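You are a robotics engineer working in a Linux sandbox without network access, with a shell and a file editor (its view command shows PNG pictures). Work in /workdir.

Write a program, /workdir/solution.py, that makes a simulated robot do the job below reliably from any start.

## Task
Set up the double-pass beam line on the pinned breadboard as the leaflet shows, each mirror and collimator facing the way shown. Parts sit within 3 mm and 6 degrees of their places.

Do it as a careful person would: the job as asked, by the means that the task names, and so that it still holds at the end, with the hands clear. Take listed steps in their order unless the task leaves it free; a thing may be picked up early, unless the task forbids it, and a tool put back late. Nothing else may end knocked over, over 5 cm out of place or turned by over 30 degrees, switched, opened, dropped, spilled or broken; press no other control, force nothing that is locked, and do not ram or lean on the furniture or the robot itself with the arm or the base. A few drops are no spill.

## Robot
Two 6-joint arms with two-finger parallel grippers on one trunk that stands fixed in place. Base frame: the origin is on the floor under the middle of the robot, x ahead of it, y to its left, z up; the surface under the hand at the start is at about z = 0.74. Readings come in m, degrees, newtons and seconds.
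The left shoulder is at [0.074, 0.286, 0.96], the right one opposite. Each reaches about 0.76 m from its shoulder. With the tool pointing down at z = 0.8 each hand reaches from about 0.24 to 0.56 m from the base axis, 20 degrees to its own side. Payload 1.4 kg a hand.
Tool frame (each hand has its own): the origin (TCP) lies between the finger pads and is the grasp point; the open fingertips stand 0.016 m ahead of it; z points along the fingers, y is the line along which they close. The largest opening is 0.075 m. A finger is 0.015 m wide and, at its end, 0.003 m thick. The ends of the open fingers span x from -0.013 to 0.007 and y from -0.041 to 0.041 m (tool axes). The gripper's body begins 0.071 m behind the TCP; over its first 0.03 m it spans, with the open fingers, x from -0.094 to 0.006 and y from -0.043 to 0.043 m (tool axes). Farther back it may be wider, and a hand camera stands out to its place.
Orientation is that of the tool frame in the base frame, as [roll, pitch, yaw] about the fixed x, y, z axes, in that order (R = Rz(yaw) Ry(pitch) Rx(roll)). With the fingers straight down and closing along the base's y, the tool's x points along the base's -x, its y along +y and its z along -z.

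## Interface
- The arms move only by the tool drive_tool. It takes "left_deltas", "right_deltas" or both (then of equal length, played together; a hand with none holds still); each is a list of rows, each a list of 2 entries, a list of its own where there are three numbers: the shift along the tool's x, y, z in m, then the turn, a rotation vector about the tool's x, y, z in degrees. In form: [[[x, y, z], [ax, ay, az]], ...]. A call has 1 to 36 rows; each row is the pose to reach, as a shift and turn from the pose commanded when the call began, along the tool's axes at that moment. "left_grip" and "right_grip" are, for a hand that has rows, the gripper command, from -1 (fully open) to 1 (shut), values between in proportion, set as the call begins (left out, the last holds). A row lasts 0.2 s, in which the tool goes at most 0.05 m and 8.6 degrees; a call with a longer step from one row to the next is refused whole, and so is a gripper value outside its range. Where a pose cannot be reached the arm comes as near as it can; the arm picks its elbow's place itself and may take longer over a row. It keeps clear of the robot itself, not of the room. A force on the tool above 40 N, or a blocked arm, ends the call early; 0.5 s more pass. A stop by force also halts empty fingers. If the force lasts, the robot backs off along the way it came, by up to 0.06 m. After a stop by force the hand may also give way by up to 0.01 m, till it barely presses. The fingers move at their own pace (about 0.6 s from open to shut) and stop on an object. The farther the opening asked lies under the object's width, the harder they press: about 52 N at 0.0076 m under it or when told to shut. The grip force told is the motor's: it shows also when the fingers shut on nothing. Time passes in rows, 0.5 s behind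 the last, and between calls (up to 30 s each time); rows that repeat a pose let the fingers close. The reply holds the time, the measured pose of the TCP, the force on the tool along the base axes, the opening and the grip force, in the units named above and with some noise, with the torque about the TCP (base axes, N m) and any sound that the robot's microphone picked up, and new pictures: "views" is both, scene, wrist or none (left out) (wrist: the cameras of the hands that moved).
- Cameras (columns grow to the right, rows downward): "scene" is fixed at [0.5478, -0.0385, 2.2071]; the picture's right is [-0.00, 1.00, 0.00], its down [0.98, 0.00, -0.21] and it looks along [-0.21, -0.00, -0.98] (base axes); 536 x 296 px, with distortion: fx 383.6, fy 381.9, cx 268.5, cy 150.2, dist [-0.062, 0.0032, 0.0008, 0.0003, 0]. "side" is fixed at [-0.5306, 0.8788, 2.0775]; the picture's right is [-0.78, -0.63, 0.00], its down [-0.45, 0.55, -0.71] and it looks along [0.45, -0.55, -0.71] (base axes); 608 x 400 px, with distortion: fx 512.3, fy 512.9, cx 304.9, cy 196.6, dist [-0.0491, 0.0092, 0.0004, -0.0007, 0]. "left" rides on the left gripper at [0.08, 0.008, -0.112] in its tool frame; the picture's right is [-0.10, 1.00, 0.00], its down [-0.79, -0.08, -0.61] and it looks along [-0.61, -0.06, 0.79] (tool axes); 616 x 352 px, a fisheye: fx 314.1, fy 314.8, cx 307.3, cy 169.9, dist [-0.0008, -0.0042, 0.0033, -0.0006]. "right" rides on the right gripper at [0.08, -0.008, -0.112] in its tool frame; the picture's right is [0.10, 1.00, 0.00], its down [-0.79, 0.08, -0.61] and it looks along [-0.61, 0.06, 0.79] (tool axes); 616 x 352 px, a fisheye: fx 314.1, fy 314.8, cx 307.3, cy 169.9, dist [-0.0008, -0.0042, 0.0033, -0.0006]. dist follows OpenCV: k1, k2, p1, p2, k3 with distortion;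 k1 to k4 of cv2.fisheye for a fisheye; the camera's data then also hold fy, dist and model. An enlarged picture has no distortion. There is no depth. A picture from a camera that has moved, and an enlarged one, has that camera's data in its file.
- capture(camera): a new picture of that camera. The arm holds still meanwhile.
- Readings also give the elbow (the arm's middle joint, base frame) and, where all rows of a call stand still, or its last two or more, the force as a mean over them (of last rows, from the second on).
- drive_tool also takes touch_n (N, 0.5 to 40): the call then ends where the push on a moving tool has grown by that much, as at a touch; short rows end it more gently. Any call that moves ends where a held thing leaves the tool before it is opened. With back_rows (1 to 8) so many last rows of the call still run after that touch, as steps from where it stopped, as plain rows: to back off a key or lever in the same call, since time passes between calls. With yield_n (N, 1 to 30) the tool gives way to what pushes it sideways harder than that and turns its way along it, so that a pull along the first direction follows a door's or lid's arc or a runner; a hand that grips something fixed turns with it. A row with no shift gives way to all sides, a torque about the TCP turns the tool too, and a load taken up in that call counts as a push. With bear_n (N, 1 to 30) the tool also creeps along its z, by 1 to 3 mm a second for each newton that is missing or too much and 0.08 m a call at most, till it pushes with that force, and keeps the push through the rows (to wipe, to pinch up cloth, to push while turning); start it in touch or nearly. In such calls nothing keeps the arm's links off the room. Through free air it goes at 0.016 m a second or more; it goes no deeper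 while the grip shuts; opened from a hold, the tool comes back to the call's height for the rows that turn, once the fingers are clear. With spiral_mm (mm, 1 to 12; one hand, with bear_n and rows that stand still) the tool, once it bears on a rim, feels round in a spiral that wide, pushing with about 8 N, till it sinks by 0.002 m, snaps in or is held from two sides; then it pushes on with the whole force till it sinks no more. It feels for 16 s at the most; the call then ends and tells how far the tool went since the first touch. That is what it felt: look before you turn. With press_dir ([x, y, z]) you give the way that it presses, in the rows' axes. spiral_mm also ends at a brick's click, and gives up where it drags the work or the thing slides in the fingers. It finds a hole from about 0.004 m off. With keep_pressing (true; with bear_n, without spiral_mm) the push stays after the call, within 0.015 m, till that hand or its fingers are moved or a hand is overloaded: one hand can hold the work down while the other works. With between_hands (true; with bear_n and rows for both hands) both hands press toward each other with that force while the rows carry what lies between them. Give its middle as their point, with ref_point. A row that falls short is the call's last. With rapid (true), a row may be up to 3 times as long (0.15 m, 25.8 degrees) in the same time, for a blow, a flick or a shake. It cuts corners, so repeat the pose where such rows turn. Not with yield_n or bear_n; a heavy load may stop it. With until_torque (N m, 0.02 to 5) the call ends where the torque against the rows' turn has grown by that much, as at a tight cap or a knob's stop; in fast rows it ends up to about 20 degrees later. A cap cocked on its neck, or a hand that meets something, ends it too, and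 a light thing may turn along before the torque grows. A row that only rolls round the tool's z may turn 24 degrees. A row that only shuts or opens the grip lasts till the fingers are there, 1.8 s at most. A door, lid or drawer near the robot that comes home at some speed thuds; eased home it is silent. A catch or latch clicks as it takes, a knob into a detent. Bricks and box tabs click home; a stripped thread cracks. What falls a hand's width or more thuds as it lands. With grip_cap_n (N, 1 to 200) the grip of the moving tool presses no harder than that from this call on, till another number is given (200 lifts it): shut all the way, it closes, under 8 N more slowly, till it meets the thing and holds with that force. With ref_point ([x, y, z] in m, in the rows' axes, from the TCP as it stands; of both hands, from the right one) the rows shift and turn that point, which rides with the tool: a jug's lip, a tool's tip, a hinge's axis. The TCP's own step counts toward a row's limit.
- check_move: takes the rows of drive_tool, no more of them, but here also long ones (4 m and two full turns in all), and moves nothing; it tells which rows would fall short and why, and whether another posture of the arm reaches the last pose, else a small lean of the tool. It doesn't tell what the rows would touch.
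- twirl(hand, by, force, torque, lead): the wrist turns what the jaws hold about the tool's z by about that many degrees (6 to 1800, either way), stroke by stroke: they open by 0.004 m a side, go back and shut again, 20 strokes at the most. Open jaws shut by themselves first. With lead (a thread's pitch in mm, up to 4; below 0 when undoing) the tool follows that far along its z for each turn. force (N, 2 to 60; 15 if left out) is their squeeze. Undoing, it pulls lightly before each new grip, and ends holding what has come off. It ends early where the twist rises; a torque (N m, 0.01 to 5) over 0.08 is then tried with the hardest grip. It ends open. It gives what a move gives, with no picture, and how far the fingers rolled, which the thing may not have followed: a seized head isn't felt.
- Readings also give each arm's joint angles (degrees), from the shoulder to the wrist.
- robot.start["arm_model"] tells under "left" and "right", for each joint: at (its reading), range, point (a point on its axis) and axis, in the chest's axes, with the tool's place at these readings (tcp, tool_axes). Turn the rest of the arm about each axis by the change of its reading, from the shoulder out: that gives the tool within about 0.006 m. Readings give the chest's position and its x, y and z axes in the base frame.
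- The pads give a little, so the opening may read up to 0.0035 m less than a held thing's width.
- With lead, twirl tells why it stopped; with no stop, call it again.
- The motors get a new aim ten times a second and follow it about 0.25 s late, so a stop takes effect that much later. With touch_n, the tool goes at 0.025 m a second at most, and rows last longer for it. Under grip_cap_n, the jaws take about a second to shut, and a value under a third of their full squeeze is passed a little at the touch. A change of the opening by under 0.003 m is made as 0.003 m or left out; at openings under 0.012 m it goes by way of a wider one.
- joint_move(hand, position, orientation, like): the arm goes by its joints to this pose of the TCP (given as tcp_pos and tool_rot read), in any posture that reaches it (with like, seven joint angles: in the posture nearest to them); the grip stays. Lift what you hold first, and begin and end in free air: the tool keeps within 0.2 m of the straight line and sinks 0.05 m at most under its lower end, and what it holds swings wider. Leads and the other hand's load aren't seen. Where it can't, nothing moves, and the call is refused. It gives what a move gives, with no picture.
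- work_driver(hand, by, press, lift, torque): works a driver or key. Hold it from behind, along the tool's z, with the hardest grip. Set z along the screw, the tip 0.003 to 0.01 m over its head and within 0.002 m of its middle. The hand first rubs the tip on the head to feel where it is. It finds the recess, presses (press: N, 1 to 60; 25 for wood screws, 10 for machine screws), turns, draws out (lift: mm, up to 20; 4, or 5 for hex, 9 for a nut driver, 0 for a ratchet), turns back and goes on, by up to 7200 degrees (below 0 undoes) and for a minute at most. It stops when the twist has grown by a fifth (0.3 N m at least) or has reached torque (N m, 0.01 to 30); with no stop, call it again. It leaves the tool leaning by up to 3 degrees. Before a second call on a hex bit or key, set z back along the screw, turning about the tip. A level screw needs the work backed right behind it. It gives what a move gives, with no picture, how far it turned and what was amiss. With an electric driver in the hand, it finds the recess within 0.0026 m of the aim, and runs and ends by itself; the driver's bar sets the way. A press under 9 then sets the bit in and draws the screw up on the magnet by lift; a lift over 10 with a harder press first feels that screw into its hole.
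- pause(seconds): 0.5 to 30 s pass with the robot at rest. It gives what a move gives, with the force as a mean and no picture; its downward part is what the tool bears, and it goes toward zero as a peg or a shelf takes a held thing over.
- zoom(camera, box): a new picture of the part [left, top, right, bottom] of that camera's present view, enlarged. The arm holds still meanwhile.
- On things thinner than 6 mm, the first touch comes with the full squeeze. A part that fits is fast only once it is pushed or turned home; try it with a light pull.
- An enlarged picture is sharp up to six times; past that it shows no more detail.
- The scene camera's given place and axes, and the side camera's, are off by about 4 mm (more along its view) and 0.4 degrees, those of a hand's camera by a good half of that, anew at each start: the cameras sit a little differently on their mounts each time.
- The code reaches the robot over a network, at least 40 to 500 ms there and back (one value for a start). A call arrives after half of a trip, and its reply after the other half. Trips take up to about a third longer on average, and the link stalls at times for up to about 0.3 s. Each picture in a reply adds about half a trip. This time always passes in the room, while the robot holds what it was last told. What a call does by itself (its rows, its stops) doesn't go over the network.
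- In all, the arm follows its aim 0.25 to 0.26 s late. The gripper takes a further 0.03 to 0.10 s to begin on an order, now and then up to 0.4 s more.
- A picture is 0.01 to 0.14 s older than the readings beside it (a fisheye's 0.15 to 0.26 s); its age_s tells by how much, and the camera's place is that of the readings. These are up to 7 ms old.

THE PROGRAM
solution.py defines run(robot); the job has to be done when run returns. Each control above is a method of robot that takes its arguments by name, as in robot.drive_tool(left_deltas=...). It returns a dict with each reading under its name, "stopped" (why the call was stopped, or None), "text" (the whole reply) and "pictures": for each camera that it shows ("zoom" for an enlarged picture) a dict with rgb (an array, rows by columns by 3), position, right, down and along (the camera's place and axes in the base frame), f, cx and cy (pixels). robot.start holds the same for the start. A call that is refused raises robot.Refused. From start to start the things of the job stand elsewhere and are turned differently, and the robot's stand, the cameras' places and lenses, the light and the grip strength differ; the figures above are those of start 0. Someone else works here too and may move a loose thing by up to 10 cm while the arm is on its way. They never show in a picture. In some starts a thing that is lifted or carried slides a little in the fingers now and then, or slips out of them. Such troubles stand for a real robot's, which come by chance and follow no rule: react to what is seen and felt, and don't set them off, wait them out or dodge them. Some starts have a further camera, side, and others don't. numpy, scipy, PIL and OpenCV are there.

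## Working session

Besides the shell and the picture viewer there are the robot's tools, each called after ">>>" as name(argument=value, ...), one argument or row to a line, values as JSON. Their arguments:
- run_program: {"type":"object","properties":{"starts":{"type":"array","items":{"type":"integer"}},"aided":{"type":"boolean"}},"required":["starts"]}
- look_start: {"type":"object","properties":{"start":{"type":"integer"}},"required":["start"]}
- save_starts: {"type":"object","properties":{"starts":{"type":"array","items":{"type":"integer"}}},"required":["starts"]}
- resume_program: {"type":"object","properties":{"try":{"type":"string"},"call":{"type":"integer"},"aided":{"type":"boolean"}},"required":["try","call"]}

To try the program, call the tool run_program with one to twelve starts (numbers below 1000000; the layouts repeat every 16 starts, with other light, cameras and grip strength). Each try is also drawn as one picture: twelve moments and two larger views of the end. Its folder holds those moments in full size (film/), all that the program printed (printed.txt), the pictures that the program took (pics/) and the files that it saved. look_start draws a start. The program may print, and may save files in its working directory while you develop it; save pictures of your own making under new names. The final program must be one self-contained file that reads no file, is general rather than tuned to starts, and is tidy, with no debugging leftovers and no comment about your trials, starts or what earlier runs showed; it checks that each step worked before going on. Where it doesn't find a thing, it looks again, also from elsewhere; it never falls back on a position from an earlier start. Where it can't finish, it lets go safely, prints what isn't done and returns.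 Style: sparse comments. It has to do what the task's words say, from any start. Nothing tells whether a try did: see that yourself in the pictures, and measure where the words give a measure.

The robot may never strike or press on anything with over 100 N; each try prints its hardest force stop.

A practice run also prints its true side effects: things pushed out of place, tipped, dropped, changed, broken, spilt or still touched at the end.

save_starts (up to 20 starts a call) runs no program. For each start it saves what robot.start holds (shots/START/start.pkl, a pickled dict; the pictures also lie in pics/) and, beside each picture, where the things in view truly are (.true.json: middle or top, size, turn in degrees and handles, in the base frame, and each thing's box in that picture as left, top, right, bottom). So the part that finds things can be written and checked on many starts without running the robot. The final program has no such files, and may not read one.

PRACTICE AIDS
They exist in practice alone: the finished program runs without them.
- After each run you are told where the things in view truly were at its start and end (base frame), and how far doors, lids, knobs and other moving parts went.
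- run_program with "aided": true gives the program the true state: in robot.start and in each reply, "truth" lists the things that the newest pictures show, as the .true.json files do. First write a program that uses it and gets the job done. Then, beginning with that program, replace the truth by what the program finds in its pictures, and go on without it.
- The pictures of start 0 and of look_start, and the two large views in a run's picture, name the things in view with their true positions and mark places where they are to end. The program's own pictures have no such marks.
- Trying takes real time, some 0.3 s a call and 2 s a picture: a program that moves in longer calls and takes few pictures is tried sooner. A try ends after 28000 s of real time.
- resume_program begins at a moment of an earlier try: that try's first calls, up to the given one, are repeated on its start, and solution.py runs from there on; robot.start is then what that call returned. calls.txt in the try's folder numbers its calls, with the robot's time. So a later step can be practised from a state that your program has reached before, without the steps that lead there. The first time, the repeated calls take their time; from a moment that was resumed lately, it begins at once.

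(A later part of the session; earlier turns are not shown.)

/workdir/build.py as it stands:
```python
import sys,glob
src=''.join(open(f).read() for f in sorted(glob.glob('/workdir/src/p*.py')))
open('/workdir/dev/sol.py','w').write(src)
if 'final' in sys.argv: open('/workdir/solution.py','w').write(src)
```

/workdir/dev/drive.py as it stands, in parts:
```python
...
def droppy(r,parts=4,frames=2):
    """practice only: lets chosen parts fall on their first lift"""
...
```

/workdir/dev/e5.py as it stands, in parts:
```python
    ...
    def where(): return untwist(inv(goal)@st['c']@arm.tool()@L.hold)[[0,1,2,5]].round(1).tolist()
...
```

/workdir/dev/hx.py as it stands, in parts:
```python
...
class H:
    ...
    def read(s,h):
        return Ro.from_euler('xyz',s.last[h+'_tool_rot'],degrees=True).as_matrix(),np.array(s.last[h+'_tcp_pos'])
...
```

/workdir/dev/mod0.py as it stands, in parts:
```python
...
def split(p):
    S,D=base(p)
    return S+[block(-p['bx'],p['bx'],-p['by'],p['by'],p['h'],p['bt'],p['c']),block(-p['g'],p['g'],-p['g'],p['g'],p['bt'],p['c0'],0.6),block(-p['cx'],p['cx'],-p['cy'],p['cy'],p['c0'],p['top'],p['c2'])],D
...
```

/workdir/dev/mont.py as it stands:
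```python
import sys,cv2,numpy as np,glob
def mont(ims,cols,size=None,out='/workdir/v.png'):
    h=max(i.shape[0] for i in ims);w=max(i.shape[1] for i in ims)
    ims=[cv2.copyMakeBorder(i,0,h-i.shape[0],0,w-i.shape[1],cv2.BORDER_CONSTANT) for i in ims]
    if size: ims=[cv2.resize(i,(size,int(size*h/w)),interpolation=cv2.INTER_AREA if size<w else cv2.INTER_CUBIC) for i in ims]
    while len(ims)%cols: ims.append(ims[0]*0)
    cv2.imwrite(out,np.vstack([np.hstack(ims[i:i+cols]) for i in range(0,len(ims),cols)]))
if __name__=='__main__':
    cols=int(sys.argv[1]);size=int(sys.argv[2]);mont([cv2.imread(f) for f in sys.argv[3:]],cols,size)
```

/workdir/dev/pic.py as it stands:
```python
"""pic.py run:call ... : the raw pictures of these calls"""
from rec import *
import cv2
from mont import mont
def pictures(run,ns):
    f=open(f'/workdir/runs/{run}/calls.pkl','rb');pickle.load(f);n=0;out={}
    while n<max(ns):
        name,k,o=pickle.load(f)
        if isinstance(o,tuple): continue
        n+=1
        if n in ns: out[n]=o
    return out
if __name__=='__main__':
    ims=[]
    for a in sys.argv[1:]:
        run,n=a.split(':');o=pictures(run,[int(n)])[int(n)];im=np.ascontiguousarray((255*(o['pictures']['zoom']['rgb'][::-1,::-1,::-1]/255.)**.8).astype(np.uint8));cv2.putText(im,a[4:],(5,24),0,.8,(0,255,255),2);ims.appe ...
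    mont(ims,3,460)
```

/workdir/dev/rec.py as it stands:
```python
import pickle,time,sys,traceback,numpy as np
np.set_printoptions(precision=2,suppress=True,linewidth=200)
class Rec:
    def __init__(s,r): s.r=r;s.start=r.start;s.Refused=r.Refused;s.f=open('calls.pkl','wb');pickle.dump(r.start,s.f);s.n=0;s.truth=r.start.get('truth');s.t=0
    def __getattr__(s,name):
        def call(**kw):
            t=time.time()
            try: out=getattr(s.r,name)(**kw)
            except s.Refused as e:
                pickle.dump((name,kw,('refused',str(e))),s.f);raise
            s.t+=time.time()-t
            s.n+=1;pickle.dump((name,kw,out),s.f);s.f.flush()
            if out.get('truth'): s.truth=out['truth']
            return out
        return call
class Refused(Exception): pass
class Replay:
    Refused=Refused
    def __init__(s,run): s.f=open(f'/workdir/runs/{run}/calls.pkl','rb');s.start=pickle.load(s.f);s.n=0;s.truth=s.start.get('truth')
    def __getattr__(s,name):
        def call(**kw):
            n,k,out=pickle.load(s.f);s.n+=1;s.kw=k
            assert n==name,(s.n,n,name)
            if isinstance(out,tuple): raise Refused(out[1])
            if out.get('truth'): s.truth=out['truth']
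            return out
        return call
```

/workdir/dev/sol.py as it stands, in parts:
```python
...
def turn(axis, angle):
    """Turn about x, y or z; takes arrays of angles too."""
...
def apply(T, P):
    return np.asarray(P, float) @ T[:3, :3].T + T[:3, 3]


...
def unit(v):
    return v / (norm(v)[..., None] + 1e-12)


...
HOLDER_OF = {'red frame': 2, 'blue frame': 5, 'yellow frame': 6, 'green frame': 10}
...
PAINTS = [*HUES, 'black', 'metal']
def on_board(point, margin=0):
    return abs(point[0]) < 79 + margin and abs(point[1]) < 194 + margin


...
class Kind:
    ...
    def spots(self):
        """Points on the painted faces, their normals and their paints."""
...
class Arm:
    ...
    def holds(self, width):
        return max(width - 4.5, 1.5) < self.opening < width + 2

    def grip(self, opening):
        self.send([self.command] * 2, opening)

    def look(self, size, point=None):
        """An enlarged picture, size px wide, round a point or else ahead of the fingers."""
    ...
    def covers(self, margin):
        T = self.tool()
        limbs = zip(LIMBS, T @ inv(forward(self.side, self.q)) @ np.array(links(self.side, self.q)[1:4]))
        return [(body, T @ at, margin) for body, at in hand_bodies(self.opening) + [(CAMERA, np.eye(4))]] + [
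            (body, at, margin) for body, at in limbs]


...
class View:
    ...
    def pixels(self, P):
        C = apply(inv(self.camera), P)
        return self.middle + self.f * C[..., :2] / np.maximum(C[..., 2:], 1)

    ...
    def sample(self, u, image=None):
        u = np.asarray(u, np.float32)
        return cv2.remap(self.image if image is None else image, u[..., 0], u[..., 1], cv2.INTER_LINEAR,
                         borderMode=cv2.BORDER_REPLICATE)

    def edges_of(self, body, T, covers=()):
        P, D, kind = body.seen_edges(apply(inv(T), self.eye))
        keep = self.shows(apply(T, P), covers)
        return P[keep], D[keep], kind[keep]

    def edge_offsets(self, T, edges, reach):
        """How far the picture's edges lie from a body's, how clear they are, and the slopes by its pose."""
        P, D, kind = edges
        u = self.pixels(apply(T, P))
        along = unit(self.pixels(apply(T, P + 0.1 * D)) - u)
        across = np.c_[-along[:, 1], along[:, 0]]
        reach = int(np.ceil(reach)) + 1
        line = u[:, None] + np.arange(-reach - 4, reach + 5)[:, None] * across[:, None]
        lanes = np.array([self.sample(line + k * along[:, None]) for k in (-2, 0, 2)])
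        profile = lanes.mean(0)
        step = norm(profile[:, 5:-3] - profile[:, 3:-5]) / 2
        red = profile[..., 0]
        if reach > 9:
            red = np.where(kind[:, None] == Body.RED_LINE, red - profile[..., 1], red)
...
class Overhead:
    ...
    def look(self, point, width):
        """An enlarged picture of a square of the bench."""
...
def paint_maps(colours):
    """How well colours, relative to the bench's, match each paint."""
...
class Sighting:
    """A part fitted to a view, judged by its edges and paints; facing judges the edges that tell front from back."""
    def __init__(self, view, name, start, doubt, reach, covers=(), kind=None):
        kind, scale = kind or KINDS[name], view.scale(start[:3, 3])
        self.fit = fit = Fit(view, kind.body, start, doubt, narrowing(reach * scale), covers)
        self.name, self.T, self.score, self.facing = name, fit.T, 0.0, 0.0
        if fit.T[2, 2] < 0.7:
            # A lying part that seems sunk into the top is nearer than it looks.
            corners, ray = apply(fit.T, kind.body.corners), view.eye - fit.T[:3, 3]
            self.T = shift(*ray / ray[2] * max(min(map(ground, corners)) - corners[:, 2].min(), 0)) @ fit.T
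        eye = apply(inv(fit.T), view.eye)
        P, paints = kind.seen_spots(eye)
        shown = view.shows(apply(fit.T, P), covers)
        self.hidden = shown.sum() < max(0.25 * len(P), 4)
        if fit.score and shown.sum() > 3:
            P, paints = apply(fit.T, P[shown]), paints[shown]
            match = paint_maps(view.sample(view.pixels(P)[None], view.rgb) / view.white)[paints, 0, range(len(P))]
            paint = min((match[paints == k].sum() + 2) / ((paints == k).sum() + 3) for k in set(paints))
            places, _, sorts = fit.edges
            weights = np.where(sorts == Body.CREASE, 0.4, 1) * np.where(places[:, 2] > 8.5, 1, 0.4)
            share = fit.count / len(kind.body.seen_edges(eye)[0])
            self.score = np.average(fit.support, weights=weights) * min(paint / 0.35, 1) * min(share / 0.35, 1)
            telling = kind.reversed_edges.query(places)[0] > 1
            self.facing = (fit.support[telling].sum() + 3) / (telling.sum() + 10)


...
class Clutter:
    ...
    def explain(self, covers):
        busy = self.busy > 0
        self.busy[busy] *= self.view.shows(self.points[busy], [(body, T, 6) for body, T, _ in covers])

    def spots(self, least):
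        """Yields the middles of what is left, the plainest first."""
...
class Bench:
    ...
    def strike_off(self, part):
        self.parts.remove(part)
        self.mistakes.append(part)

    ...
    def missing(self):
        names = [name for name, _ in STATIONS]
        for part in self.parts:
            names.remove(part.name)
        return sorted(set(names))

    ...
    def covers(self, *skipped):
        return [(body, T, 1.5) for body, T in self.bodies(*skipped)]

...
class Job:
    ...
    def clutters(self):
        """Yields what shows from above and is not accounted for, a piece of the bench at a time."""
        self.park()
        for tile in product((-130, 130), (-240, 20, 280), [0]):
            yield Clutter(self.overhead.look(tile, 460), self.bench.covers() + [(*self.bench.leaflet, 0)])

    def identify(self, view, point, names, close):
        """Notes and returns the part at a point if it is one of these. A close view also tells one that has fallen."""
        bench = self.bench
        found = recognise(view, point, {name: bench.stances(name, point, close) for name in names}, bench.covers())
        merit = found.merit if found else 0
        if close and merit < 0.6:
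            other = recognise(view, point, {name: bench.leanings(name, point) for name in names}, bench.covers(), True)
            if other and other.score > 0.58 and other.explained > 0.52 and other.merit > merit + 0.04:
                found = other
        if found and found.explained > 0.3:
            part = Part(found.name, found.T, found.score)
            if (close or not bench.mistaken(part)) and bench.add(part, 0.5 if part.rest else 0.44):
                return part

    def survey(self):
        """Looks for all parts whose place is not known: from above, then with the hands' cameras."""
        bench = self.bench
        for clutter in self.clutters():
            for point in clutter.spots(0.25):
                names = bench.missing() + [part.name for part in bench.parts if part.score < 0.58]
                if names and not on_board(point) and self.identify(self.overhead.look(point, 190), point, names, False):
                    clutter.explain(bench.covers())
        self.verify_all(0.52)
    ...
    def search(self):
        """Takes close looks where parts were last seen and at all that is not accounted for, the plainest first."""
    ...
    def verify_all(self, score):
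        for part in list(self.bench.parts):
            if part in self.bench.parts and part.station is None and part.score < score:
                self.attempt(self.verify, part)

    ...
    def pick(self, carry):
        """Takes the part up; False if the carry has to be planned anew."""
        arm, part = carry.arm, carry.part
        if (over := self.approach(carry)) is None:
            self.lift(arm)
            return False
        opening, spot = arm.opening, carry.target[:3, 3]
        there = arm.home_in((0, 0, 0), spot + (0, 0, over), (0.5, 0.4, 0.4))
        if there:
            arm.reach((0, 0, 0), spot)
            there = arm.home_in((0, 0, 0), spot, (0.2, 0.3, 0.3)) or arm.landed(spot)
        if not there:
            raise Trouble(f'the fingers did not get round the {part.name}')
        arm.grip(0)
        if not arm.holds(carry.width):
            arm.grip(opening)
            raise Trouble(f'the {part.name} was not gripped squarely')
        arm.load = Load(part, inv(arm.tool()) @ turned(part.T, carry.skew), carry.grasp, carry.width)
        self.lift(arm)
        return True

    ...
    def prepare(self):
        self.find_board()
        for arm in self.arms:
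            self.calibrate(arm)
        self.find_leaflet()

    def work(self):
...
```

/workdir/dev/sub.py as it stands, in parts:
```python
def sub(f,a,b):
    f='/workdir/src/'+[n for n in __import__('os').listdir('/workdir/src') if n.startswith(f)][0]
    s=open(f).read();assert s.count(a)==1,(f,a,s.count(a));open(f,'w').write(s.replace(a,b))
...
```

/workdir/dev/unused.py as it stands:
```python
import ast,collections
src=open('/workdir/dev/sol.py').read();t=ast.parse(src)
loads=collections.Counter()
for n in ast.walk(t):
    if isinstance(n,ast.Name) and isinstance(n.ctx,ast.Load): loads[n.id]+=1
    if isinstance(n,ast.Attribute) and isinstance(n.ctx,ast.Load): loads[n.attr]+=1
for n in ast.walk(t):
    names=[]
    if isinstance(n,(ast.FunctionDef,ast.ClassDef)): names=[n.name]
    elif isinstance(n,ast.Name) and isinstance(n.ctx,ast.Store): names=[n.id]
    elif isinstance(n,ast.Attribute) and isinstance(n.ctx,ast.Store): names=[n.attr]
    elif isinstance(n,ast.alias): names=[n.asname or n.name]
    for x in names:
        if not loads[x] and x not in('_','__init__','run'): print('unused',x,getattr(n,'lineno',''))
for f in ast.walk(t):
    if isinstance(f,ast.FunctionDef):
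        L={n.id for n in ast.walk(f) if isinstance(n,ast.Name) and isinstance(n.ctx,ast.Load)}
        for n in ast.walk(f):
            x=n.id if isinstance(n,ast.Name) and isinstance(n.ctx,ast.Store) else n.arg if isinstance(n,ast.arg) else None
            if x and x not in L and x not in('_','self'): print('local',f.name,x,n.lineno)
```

```bash
cd /workdir/dev; pkill xargs; pkill -f t80.py; export OMP_NUM_THREADS=1 OPENBLAS_NUM_THREADS=1; cat sub.py; python3 - <<'E'
from sub import *
sub('p4a',"""    def edges_of(self, body""","""    def courses(self, T, P, D):
        \"\"\"The directions in which edges run in the picture.\"\"\"
        return unit(self.pixels(apply(T, P + 0.1 * D)) - self.pixels(apply(T, P)))

    def edges_of(self, body""")
sub('p4a',"""        u = self.pixels(apply(T, P))
        along = unit(self.pixels(apply(T, P + 0.1 * D)) - u)
""","""        u, along = self.pixels(apply(T, P)), self.courses(T, P, D)
""")
sub('p4b',"""            P, paints = apply(fit.T, P[shown]), paints[shown]
            match = paint_maps(view.sample(view.pixels(P)[None], view.rgb) / view.white)[paints, 0, range(len(P))]
            paint = min((match[paints == k].sum() + 2) / ((paints == k).sum() + 3) for k in set(paints))
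            places, _, sorts = fit.edges
""","""            P, paints = P[shown], paints[shown]
            colours = view.sample(view.pixels(apply(fit.T, P))[None], view.rgb) / view.white
            match = paint_maps(colours)[paints, 0, range(len(P))]
            patches = np.where((paints == PAINTS.index('metal')) & (P[:, 2] > 8.5), -1, paints)
            paint = min((match[patches == k].sum() + 2) / ((patches == k).sum() + 3) for k in set(patches))
            places, directions, sorts = fit.edges
""")
sub('p4b',"""            telling = kind.reversed_edges""","""            if fit.T[2, 2] < 0.7 and name not in HOLDER_OF:
                # Two parallel edges of the furniture look like an upturned base, but for its ends.
                ways = (view.courses(fit.T, places, directions) @ turn('z', np.arange(0, 180, 15))[:, 0, :2].T) ** 4
                self.score *= min((fit.support @ ways / ways.sum(0)).min() / 0.3, 1)
            telling = kind.reversed_edges""")
sub('p7',"""        if not arm.holds(carry.width):
            arm.grip(opening)
""","""        if not arm.holds(carry.width):
            if not arm.clamps:
                self.bench.strike_off(part)
            arm.grip(opening)
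""")
sub('p6',"""        bench = self.bench
        for clutter in self.clutters():
            for point in clutter.spots(0.25):
                names = bench.missing() + [part.name for part in bench.parts if part.score < 0.58]
                if names and not on_board(point) and self.identify(self.overhead.look(point, 190), point, names, False):
                    clutter.explain(bench.covers())
        self.verify_all(0.52)
        if bench.missing():
            self.search()
""","""        bench = self.bench
        for _ in range(2):
            self.scan()
            self.verify_all(0.52)
            if bench.missing():
                self.search()
            if missing := bench.missing():
                # One part may have been taken for another.
                self.verify_all(np.inf)
            if bench.missing() == missing:
                return

    def scan(self):
        bench = self.bench
        for clutter in self.clutters():
            for point in clutter.spots(0.25):
                names = bench.missing() + [part.name for part in bench.parts if part.score < 0.58]
                if names and not on_board(point) and self.identify(self.overhead.look(point, 190), point, names, False):
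                    clutter.explain(bench.covers())
""")
E
cd ..; python3 build.py; diff -r src src_v9; awk 'length>120' dev/sol.py; sed -n '85,135p' src/p3*.py
```

```text
def sub(f,a,b):
    f='/workdir/src/'+[n for n in __import__('os').listdir('/workdir/src') if n.startswith(f)][0]
    s=open(f).read();assert s.count(a)==1,(f,a,s.count(a));open(f,'w').write(s.replace(a,b))
def cut(f,a,b,new):
    f='/workdir/src/'+[n for n in __import__('os').listdir('/workdir/src') if n.startswith(f)][0]
    s=open(f).read();assert s.count(a)==1,(f,a,s.count(a));i=s.index(a);j=s.index(b,i+1) if b else len(s);open(f,'w').write(s[:i]+new+s[j:])
diff -r src/p4a_vision.py src_v9/p4a_vision.py
55,58d54
<     def courses(self, T, P, D):
<         """The directions in which edges run in the picture."""
<         return unit(self.pixels(apply(T, P + 0.1 * D)) - self.pixels(apply(T, P)))
< 
67c63,64
<         u, along = self.pixels(apply(T, P)), self.courses(T, P, D)
---
>         u = self.pixels(apply(T, P))
>         along = unit(self.pixels(apply(T, P + 0.1 * D)) - u)
diff -r src/p4b_find.py src_v9/p4b_find.py
42,47c42,45
<             P, paints = P[shown], paints[shown]
<             colours = view.sample(view.pixels(apply(fit.T, P))[None], view.rgb) / view.white
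<             match = paint_maps(colours)[paints, 0, range(len(P))]
<             patches = np.where((paints == PAINTS.index('metal')) & (P[:, 2] > 8.5), -1, paints)
<             paint = min((match[patches == k].sum() + 2) / ((patches == k).sum() + 3) for k in set(patches))
<             places, directions, sorts = fit.edges
---
>             P, paints = apply(fit.T, P[shown]), paints[shown]
>             match = paint_maps(view.sample(view.pixels(P)[None], view.rgb) / view.white)[paints, 0, range(len(P))]
>             paint = min((match[paints == k].sum() + 2) / ((paints == k).sum() + 3) for k in set(paints))
>             places, _, sorts = fit.edges
51,54d48
<             if fit.T[2, 2] < 0.7 and name not in HOLDER_OF:
<                 # Two parallel edges of the furniture look like an upturned base, but for its ends.
<                 ways = (view.courses(fit.T, places, directions) @ turn('z', np.arange(0, 180, 15))[:, 0, :2].T) ** 4
<                 self.score *= min((fit.support @ ways / ways.sum(0)).min() / 0.3, 1)
diff -r src/p6_job.py src_v9/p6_job.py
59,71d58
<         for _ in range(2):
<             self.scan()
<             self.verify_all(0.52)
<             if bench.missing():
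<                 self.search()
<             if missing := bench.missing():
<                 # One part may have been taken for another.
<                 self.verify_all(np.inf)
<             if bench.missing() == missing:
<                 return
< 
<     def scan(self):
<         bench = self.bench
76a64,66
>         self.verify_all(0.52)
>         if bench.missing():
>             self.search()
diff -r src/p7_work.py src_v9/p7_work.py
81,82d80
<             if not arm.clamps:
<                 self.bench.strike_off(part)
        self.cal, self.cal_cov, self.sightings = CAL_START.copy(), np.diag(CAL_SPREAD ** 2), []
        # How far the command must lead a joint that moves up (first row) or down.
        self.lead = np.array([[0.65, 1.4, 0.8, 1.2, 1.15, 0.9], [-0.65, -2.3, -1.0, -1.1, -1.15, -0.9]])
        self.ways = np.eye(6)[STEERED]
        self.lens = robot.start['pictures'][name]
        self.mount = inv(self.read_pose(robot.start)) @ picture_pose(self.lens)
        self.command, self.stopped, self.blocked = backward(self.side, self.read_pose(robot.start))[0], False, False
        self.take(robot.start)

    def read_pose(self, reply):
        R = Rotation.from_euler('xyz', reply[self.name + '_tool_rot'], degrees=True).as_matrix()
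        return pose(R, np.array(reply[self.name + '_tcp_pos']) * 1000)

    def take(self, reply):
        """Notes a reply; the joint angles and the tool's pose, both rounded, refine each other."""
        self.opening, self.angles = reply[self.name + '_width'] * 1000, reply[self.name + '_joint angles']
        self.clamps = self.opening > 1.5 and reply[self.name + '_grasp_force'] > 5
        q, steps = np.delete(self.angles, 2), np.vstack([np.zeros(6), 0.01 * np.eye(6)])
        off = untwist(inv(self.read_pose(reply)) @ forward(self.side, q + steps)) * (0.4, 0.4, 0.4, 0.8, 0.8, 0.8)
        J = (off[1:] - off[0]) / 0.01
        self.read = q - np.linalg.solve(J @ J.T + np.eye(6), J @ off[0])
        self.strain = np.tanh((self.command - self.read) / 0.4)

    @property
    def q(self):
        return self.read + self.cal[12:18] * self.strain

    def tool(self, q=None, cal=None):
        """Where the tool truly is at these joint angles."""
        q, cal = self.q if q is None else q, self.cal if cal is None else cal
        true = q + cal[:6] + cal[6:12] * gravity_torque(self.side, q)
        return twist(cal[24:]) @ self.stand @ forward(self.side, true)

    @property
    def eye(self):
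        return self.mount @ twist(self.cal[18:24])

    @property
    def load_points(self):
        return self.load.points if self.load else NOTHING

    def solve(self, T):
        """Joint angles that truly bring the tool to T, and the room left to the arm's limits."""
        true, stretch = backward(self.side, inv(twist(self.cal[24:]) @ self.stand) @ T)
        q = true - self.cal[:6]
        for _ in range(2):
            q = true - self.cal[:6] - self.cal[6:12] * gravity_torque(self.side, q)
        return q, np.minimum(self.room(q), stretch)

    @staticmethod
    def room(q):
```

```bash
cd /workdir/dev; export OMP_NUM_THREADS=1 OPENBLAS_NUM_THREADS=1; grep -n "^def unit" -A3 ../src/p1*.py
cat > t82.py <<'E'
"""new against old scores on a recorded run"""
from rec import *
import importlib.util,io,contextlib,os,warnings
warnings.simplefilter('error',RuntimeWarning)
import sol
run,N=sys.argv[1],int(sys.argv[2])
spec=importlib.util.spec_from_file_location('old',f'/workdir/runs/{run}/sol.py');old=importlib.util.module_from_spec(spec);sys.modules['old']=old;spec.loader.exec_module(old)
r=Replay(run);old.View.courses=sol.View.courses;init=old.Sighting.__init__;cnt=[0]
class Done(BaseException): pass
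def f(s,view,name,start,doubt,reach,covers=(),kind=None):
    init(s,view,name,start,doubt,reach,covers,kind)
    if r.n>N: raise Done
    if s.score>.43 or cnt[0]%7==0:
        n=sol.Sighting(view,name,start,doubt,reach,covers,kind);assert np.isfinite(n.score)
        if s.score>.43 and abs(n.score-s.score)>.01: sys.stderr.write(f'{run} {r.n} {name} {s.score:.2f} -> {n.score:.2f} {s.T[:3,3].round()} {s.T[2,2]:.1f}\n')
    cnt[0]+=1
old.Sighting.__init__=f
j=old.Job(r)
if os.path.exists(f'/workdir/runs/{run}/drops.txt'):
    import drive;drive.Job=old.Job;drive.Trouble=old.Trouble;drive.say=lambda *a:None;drive.droppy(r,*map(int,open(f'/workdir/runs/{run}/drops.txt').read().split()))
with contextlib.redirect_stdout(io.StringIO()):
    try: j.prepare();j.work()
    except Done: pass
print(run,cnt)
E
python3 t82.py 033_start135 160 & python3 t82.py 031_start98 620; wait
```

```text
72:def unit(v):
73-    return v / (norm(v)[..., None] + 1e-12)
74-
75-
033_start135 [291]
031_start98 [471]033_start135 69 splitter 0.75 -> 0.26 [ 126. -214.  -12.] 1.0
033_start135 87 folding mirror 0.54 -> 0.18 [-77. 250. -12.] 1.0
033_start135 130 modulator 0.43 -> 0.39 [-73. 332.  33.] -0.7
033_start135 137 modulator 0.56 -> 0.36 [  31. -294.   40.] -0.9
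033_start135 137 modulator 0.66 -> 0.20 [  30. -283.   42.] -0.9
033_start135 137 modulator 0.69 -> 0.57 [  37. -300.   27.] -0.4
033_start135 137 modulator 0.66 -> 0.37 [  31. -282.   41.] -0.9
033_start135 137 modulator 0.69 -> 0.58 [  37. -300.   27.] -0.4
033_start135 137 modulator 0.64 -> 0.26 [  30. -283.   41.] -0.9
033_start135 139 modulator 0.50 -> 0.39 [  38. -340.   24.] -0.3
033_start135 139 modulator 0.48 -> 0.28 [  32. -335.   36.] -0.9
033_start135 139 modulator 0.49 -> 0.33 [  37. -339.   26.] -0.4
033_start135 145 modulator 0.45 -> 0.07 [  15. -251.   30.] -0.7
033_start135 149 modulator 0.76 -> 0.11 [ -40. -349.   39.] -1.0
033_start135 149 modulator 0.73 -> 0.01 [ -37. -349.   39.] -1.0
033_start135 149 modulator 0.70 -> 0.07 [ -19. -350.   35.] -0.6
033_start135 149 modulator 0.74 -> 0.01 [ -42. -349.   39.] -1.0
033_start135 149 modulator 0.78 -> 0.07 [ -40. -349.   39.] -1.0
033_start135 154 modulator 0.73 -> 0.02 [ -63. -348.   41.] -0.9
033_start135 154 modulator 0.74 -> 0.04 [ -62. -348.   42.] -0.9
033_start135 154 modulator 0.71 -> 0.01 [ -63. -348.   40.] -1.0
033_start135 154 modulator 0.74 -> 0.06 [ -64. -348.   39.] -1.0
033_start135 156 modulator 0.71 -> 0.03 [ -62. -345.   39.] -1.0
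031_start98 483 modulator 0.47 -> 0.34 [-150. -341.   14.] 0.3
031_start98 579 folding mirror 0.52 -> 0.21 [-189.   95.  -13.] 1.0
```

```bash
cd /workdir; grep -n -B3 -A5 "^\[579 " runs/031_start98/log.txt | cut -c1-250; cd dev; export OMP_NUM_THREADS=1; python3 pic.py 031_start98:579 027_start98:606; cd ..; python3 build.py final; python3 dev/unused.py; wc -l solution.py; awk 'length>120' solution.py; cp -r src src_v10; cp solution.py dev/solution_run034.py
```

```text
314-[573 960s]  grip 40 -> 40.0
315-[574 962s] 
316-== CARRY ('end mirr>8 r c2.3 tilt25/25 w10 room52/37', 'rest', 0, 0, [-186.0, 93.0])
317:[579 973s]  sight end mirror 0.40 [ 0.25  0.03 -0.81 -0.04 -0.09 -0.66] z -12.8
318-[581 977s]  reach mm [0.02 0.22 0.08] give 0.032
319-[582 978s]  sight end mirror 0.64 [-2.33  0.91  0.38 -0.04  0.23 -0.43] z -13.2
320-[584 981s]  home_in True 2 nudges [0.08 0.26 0.05]
321-[585 983s]  reach mm [0.18 1.93 1.24] give 0.031
322-[586 985s]  home_in True 1 nudges [ 0.18  0.31 -0.06]
2054 solution.py
```

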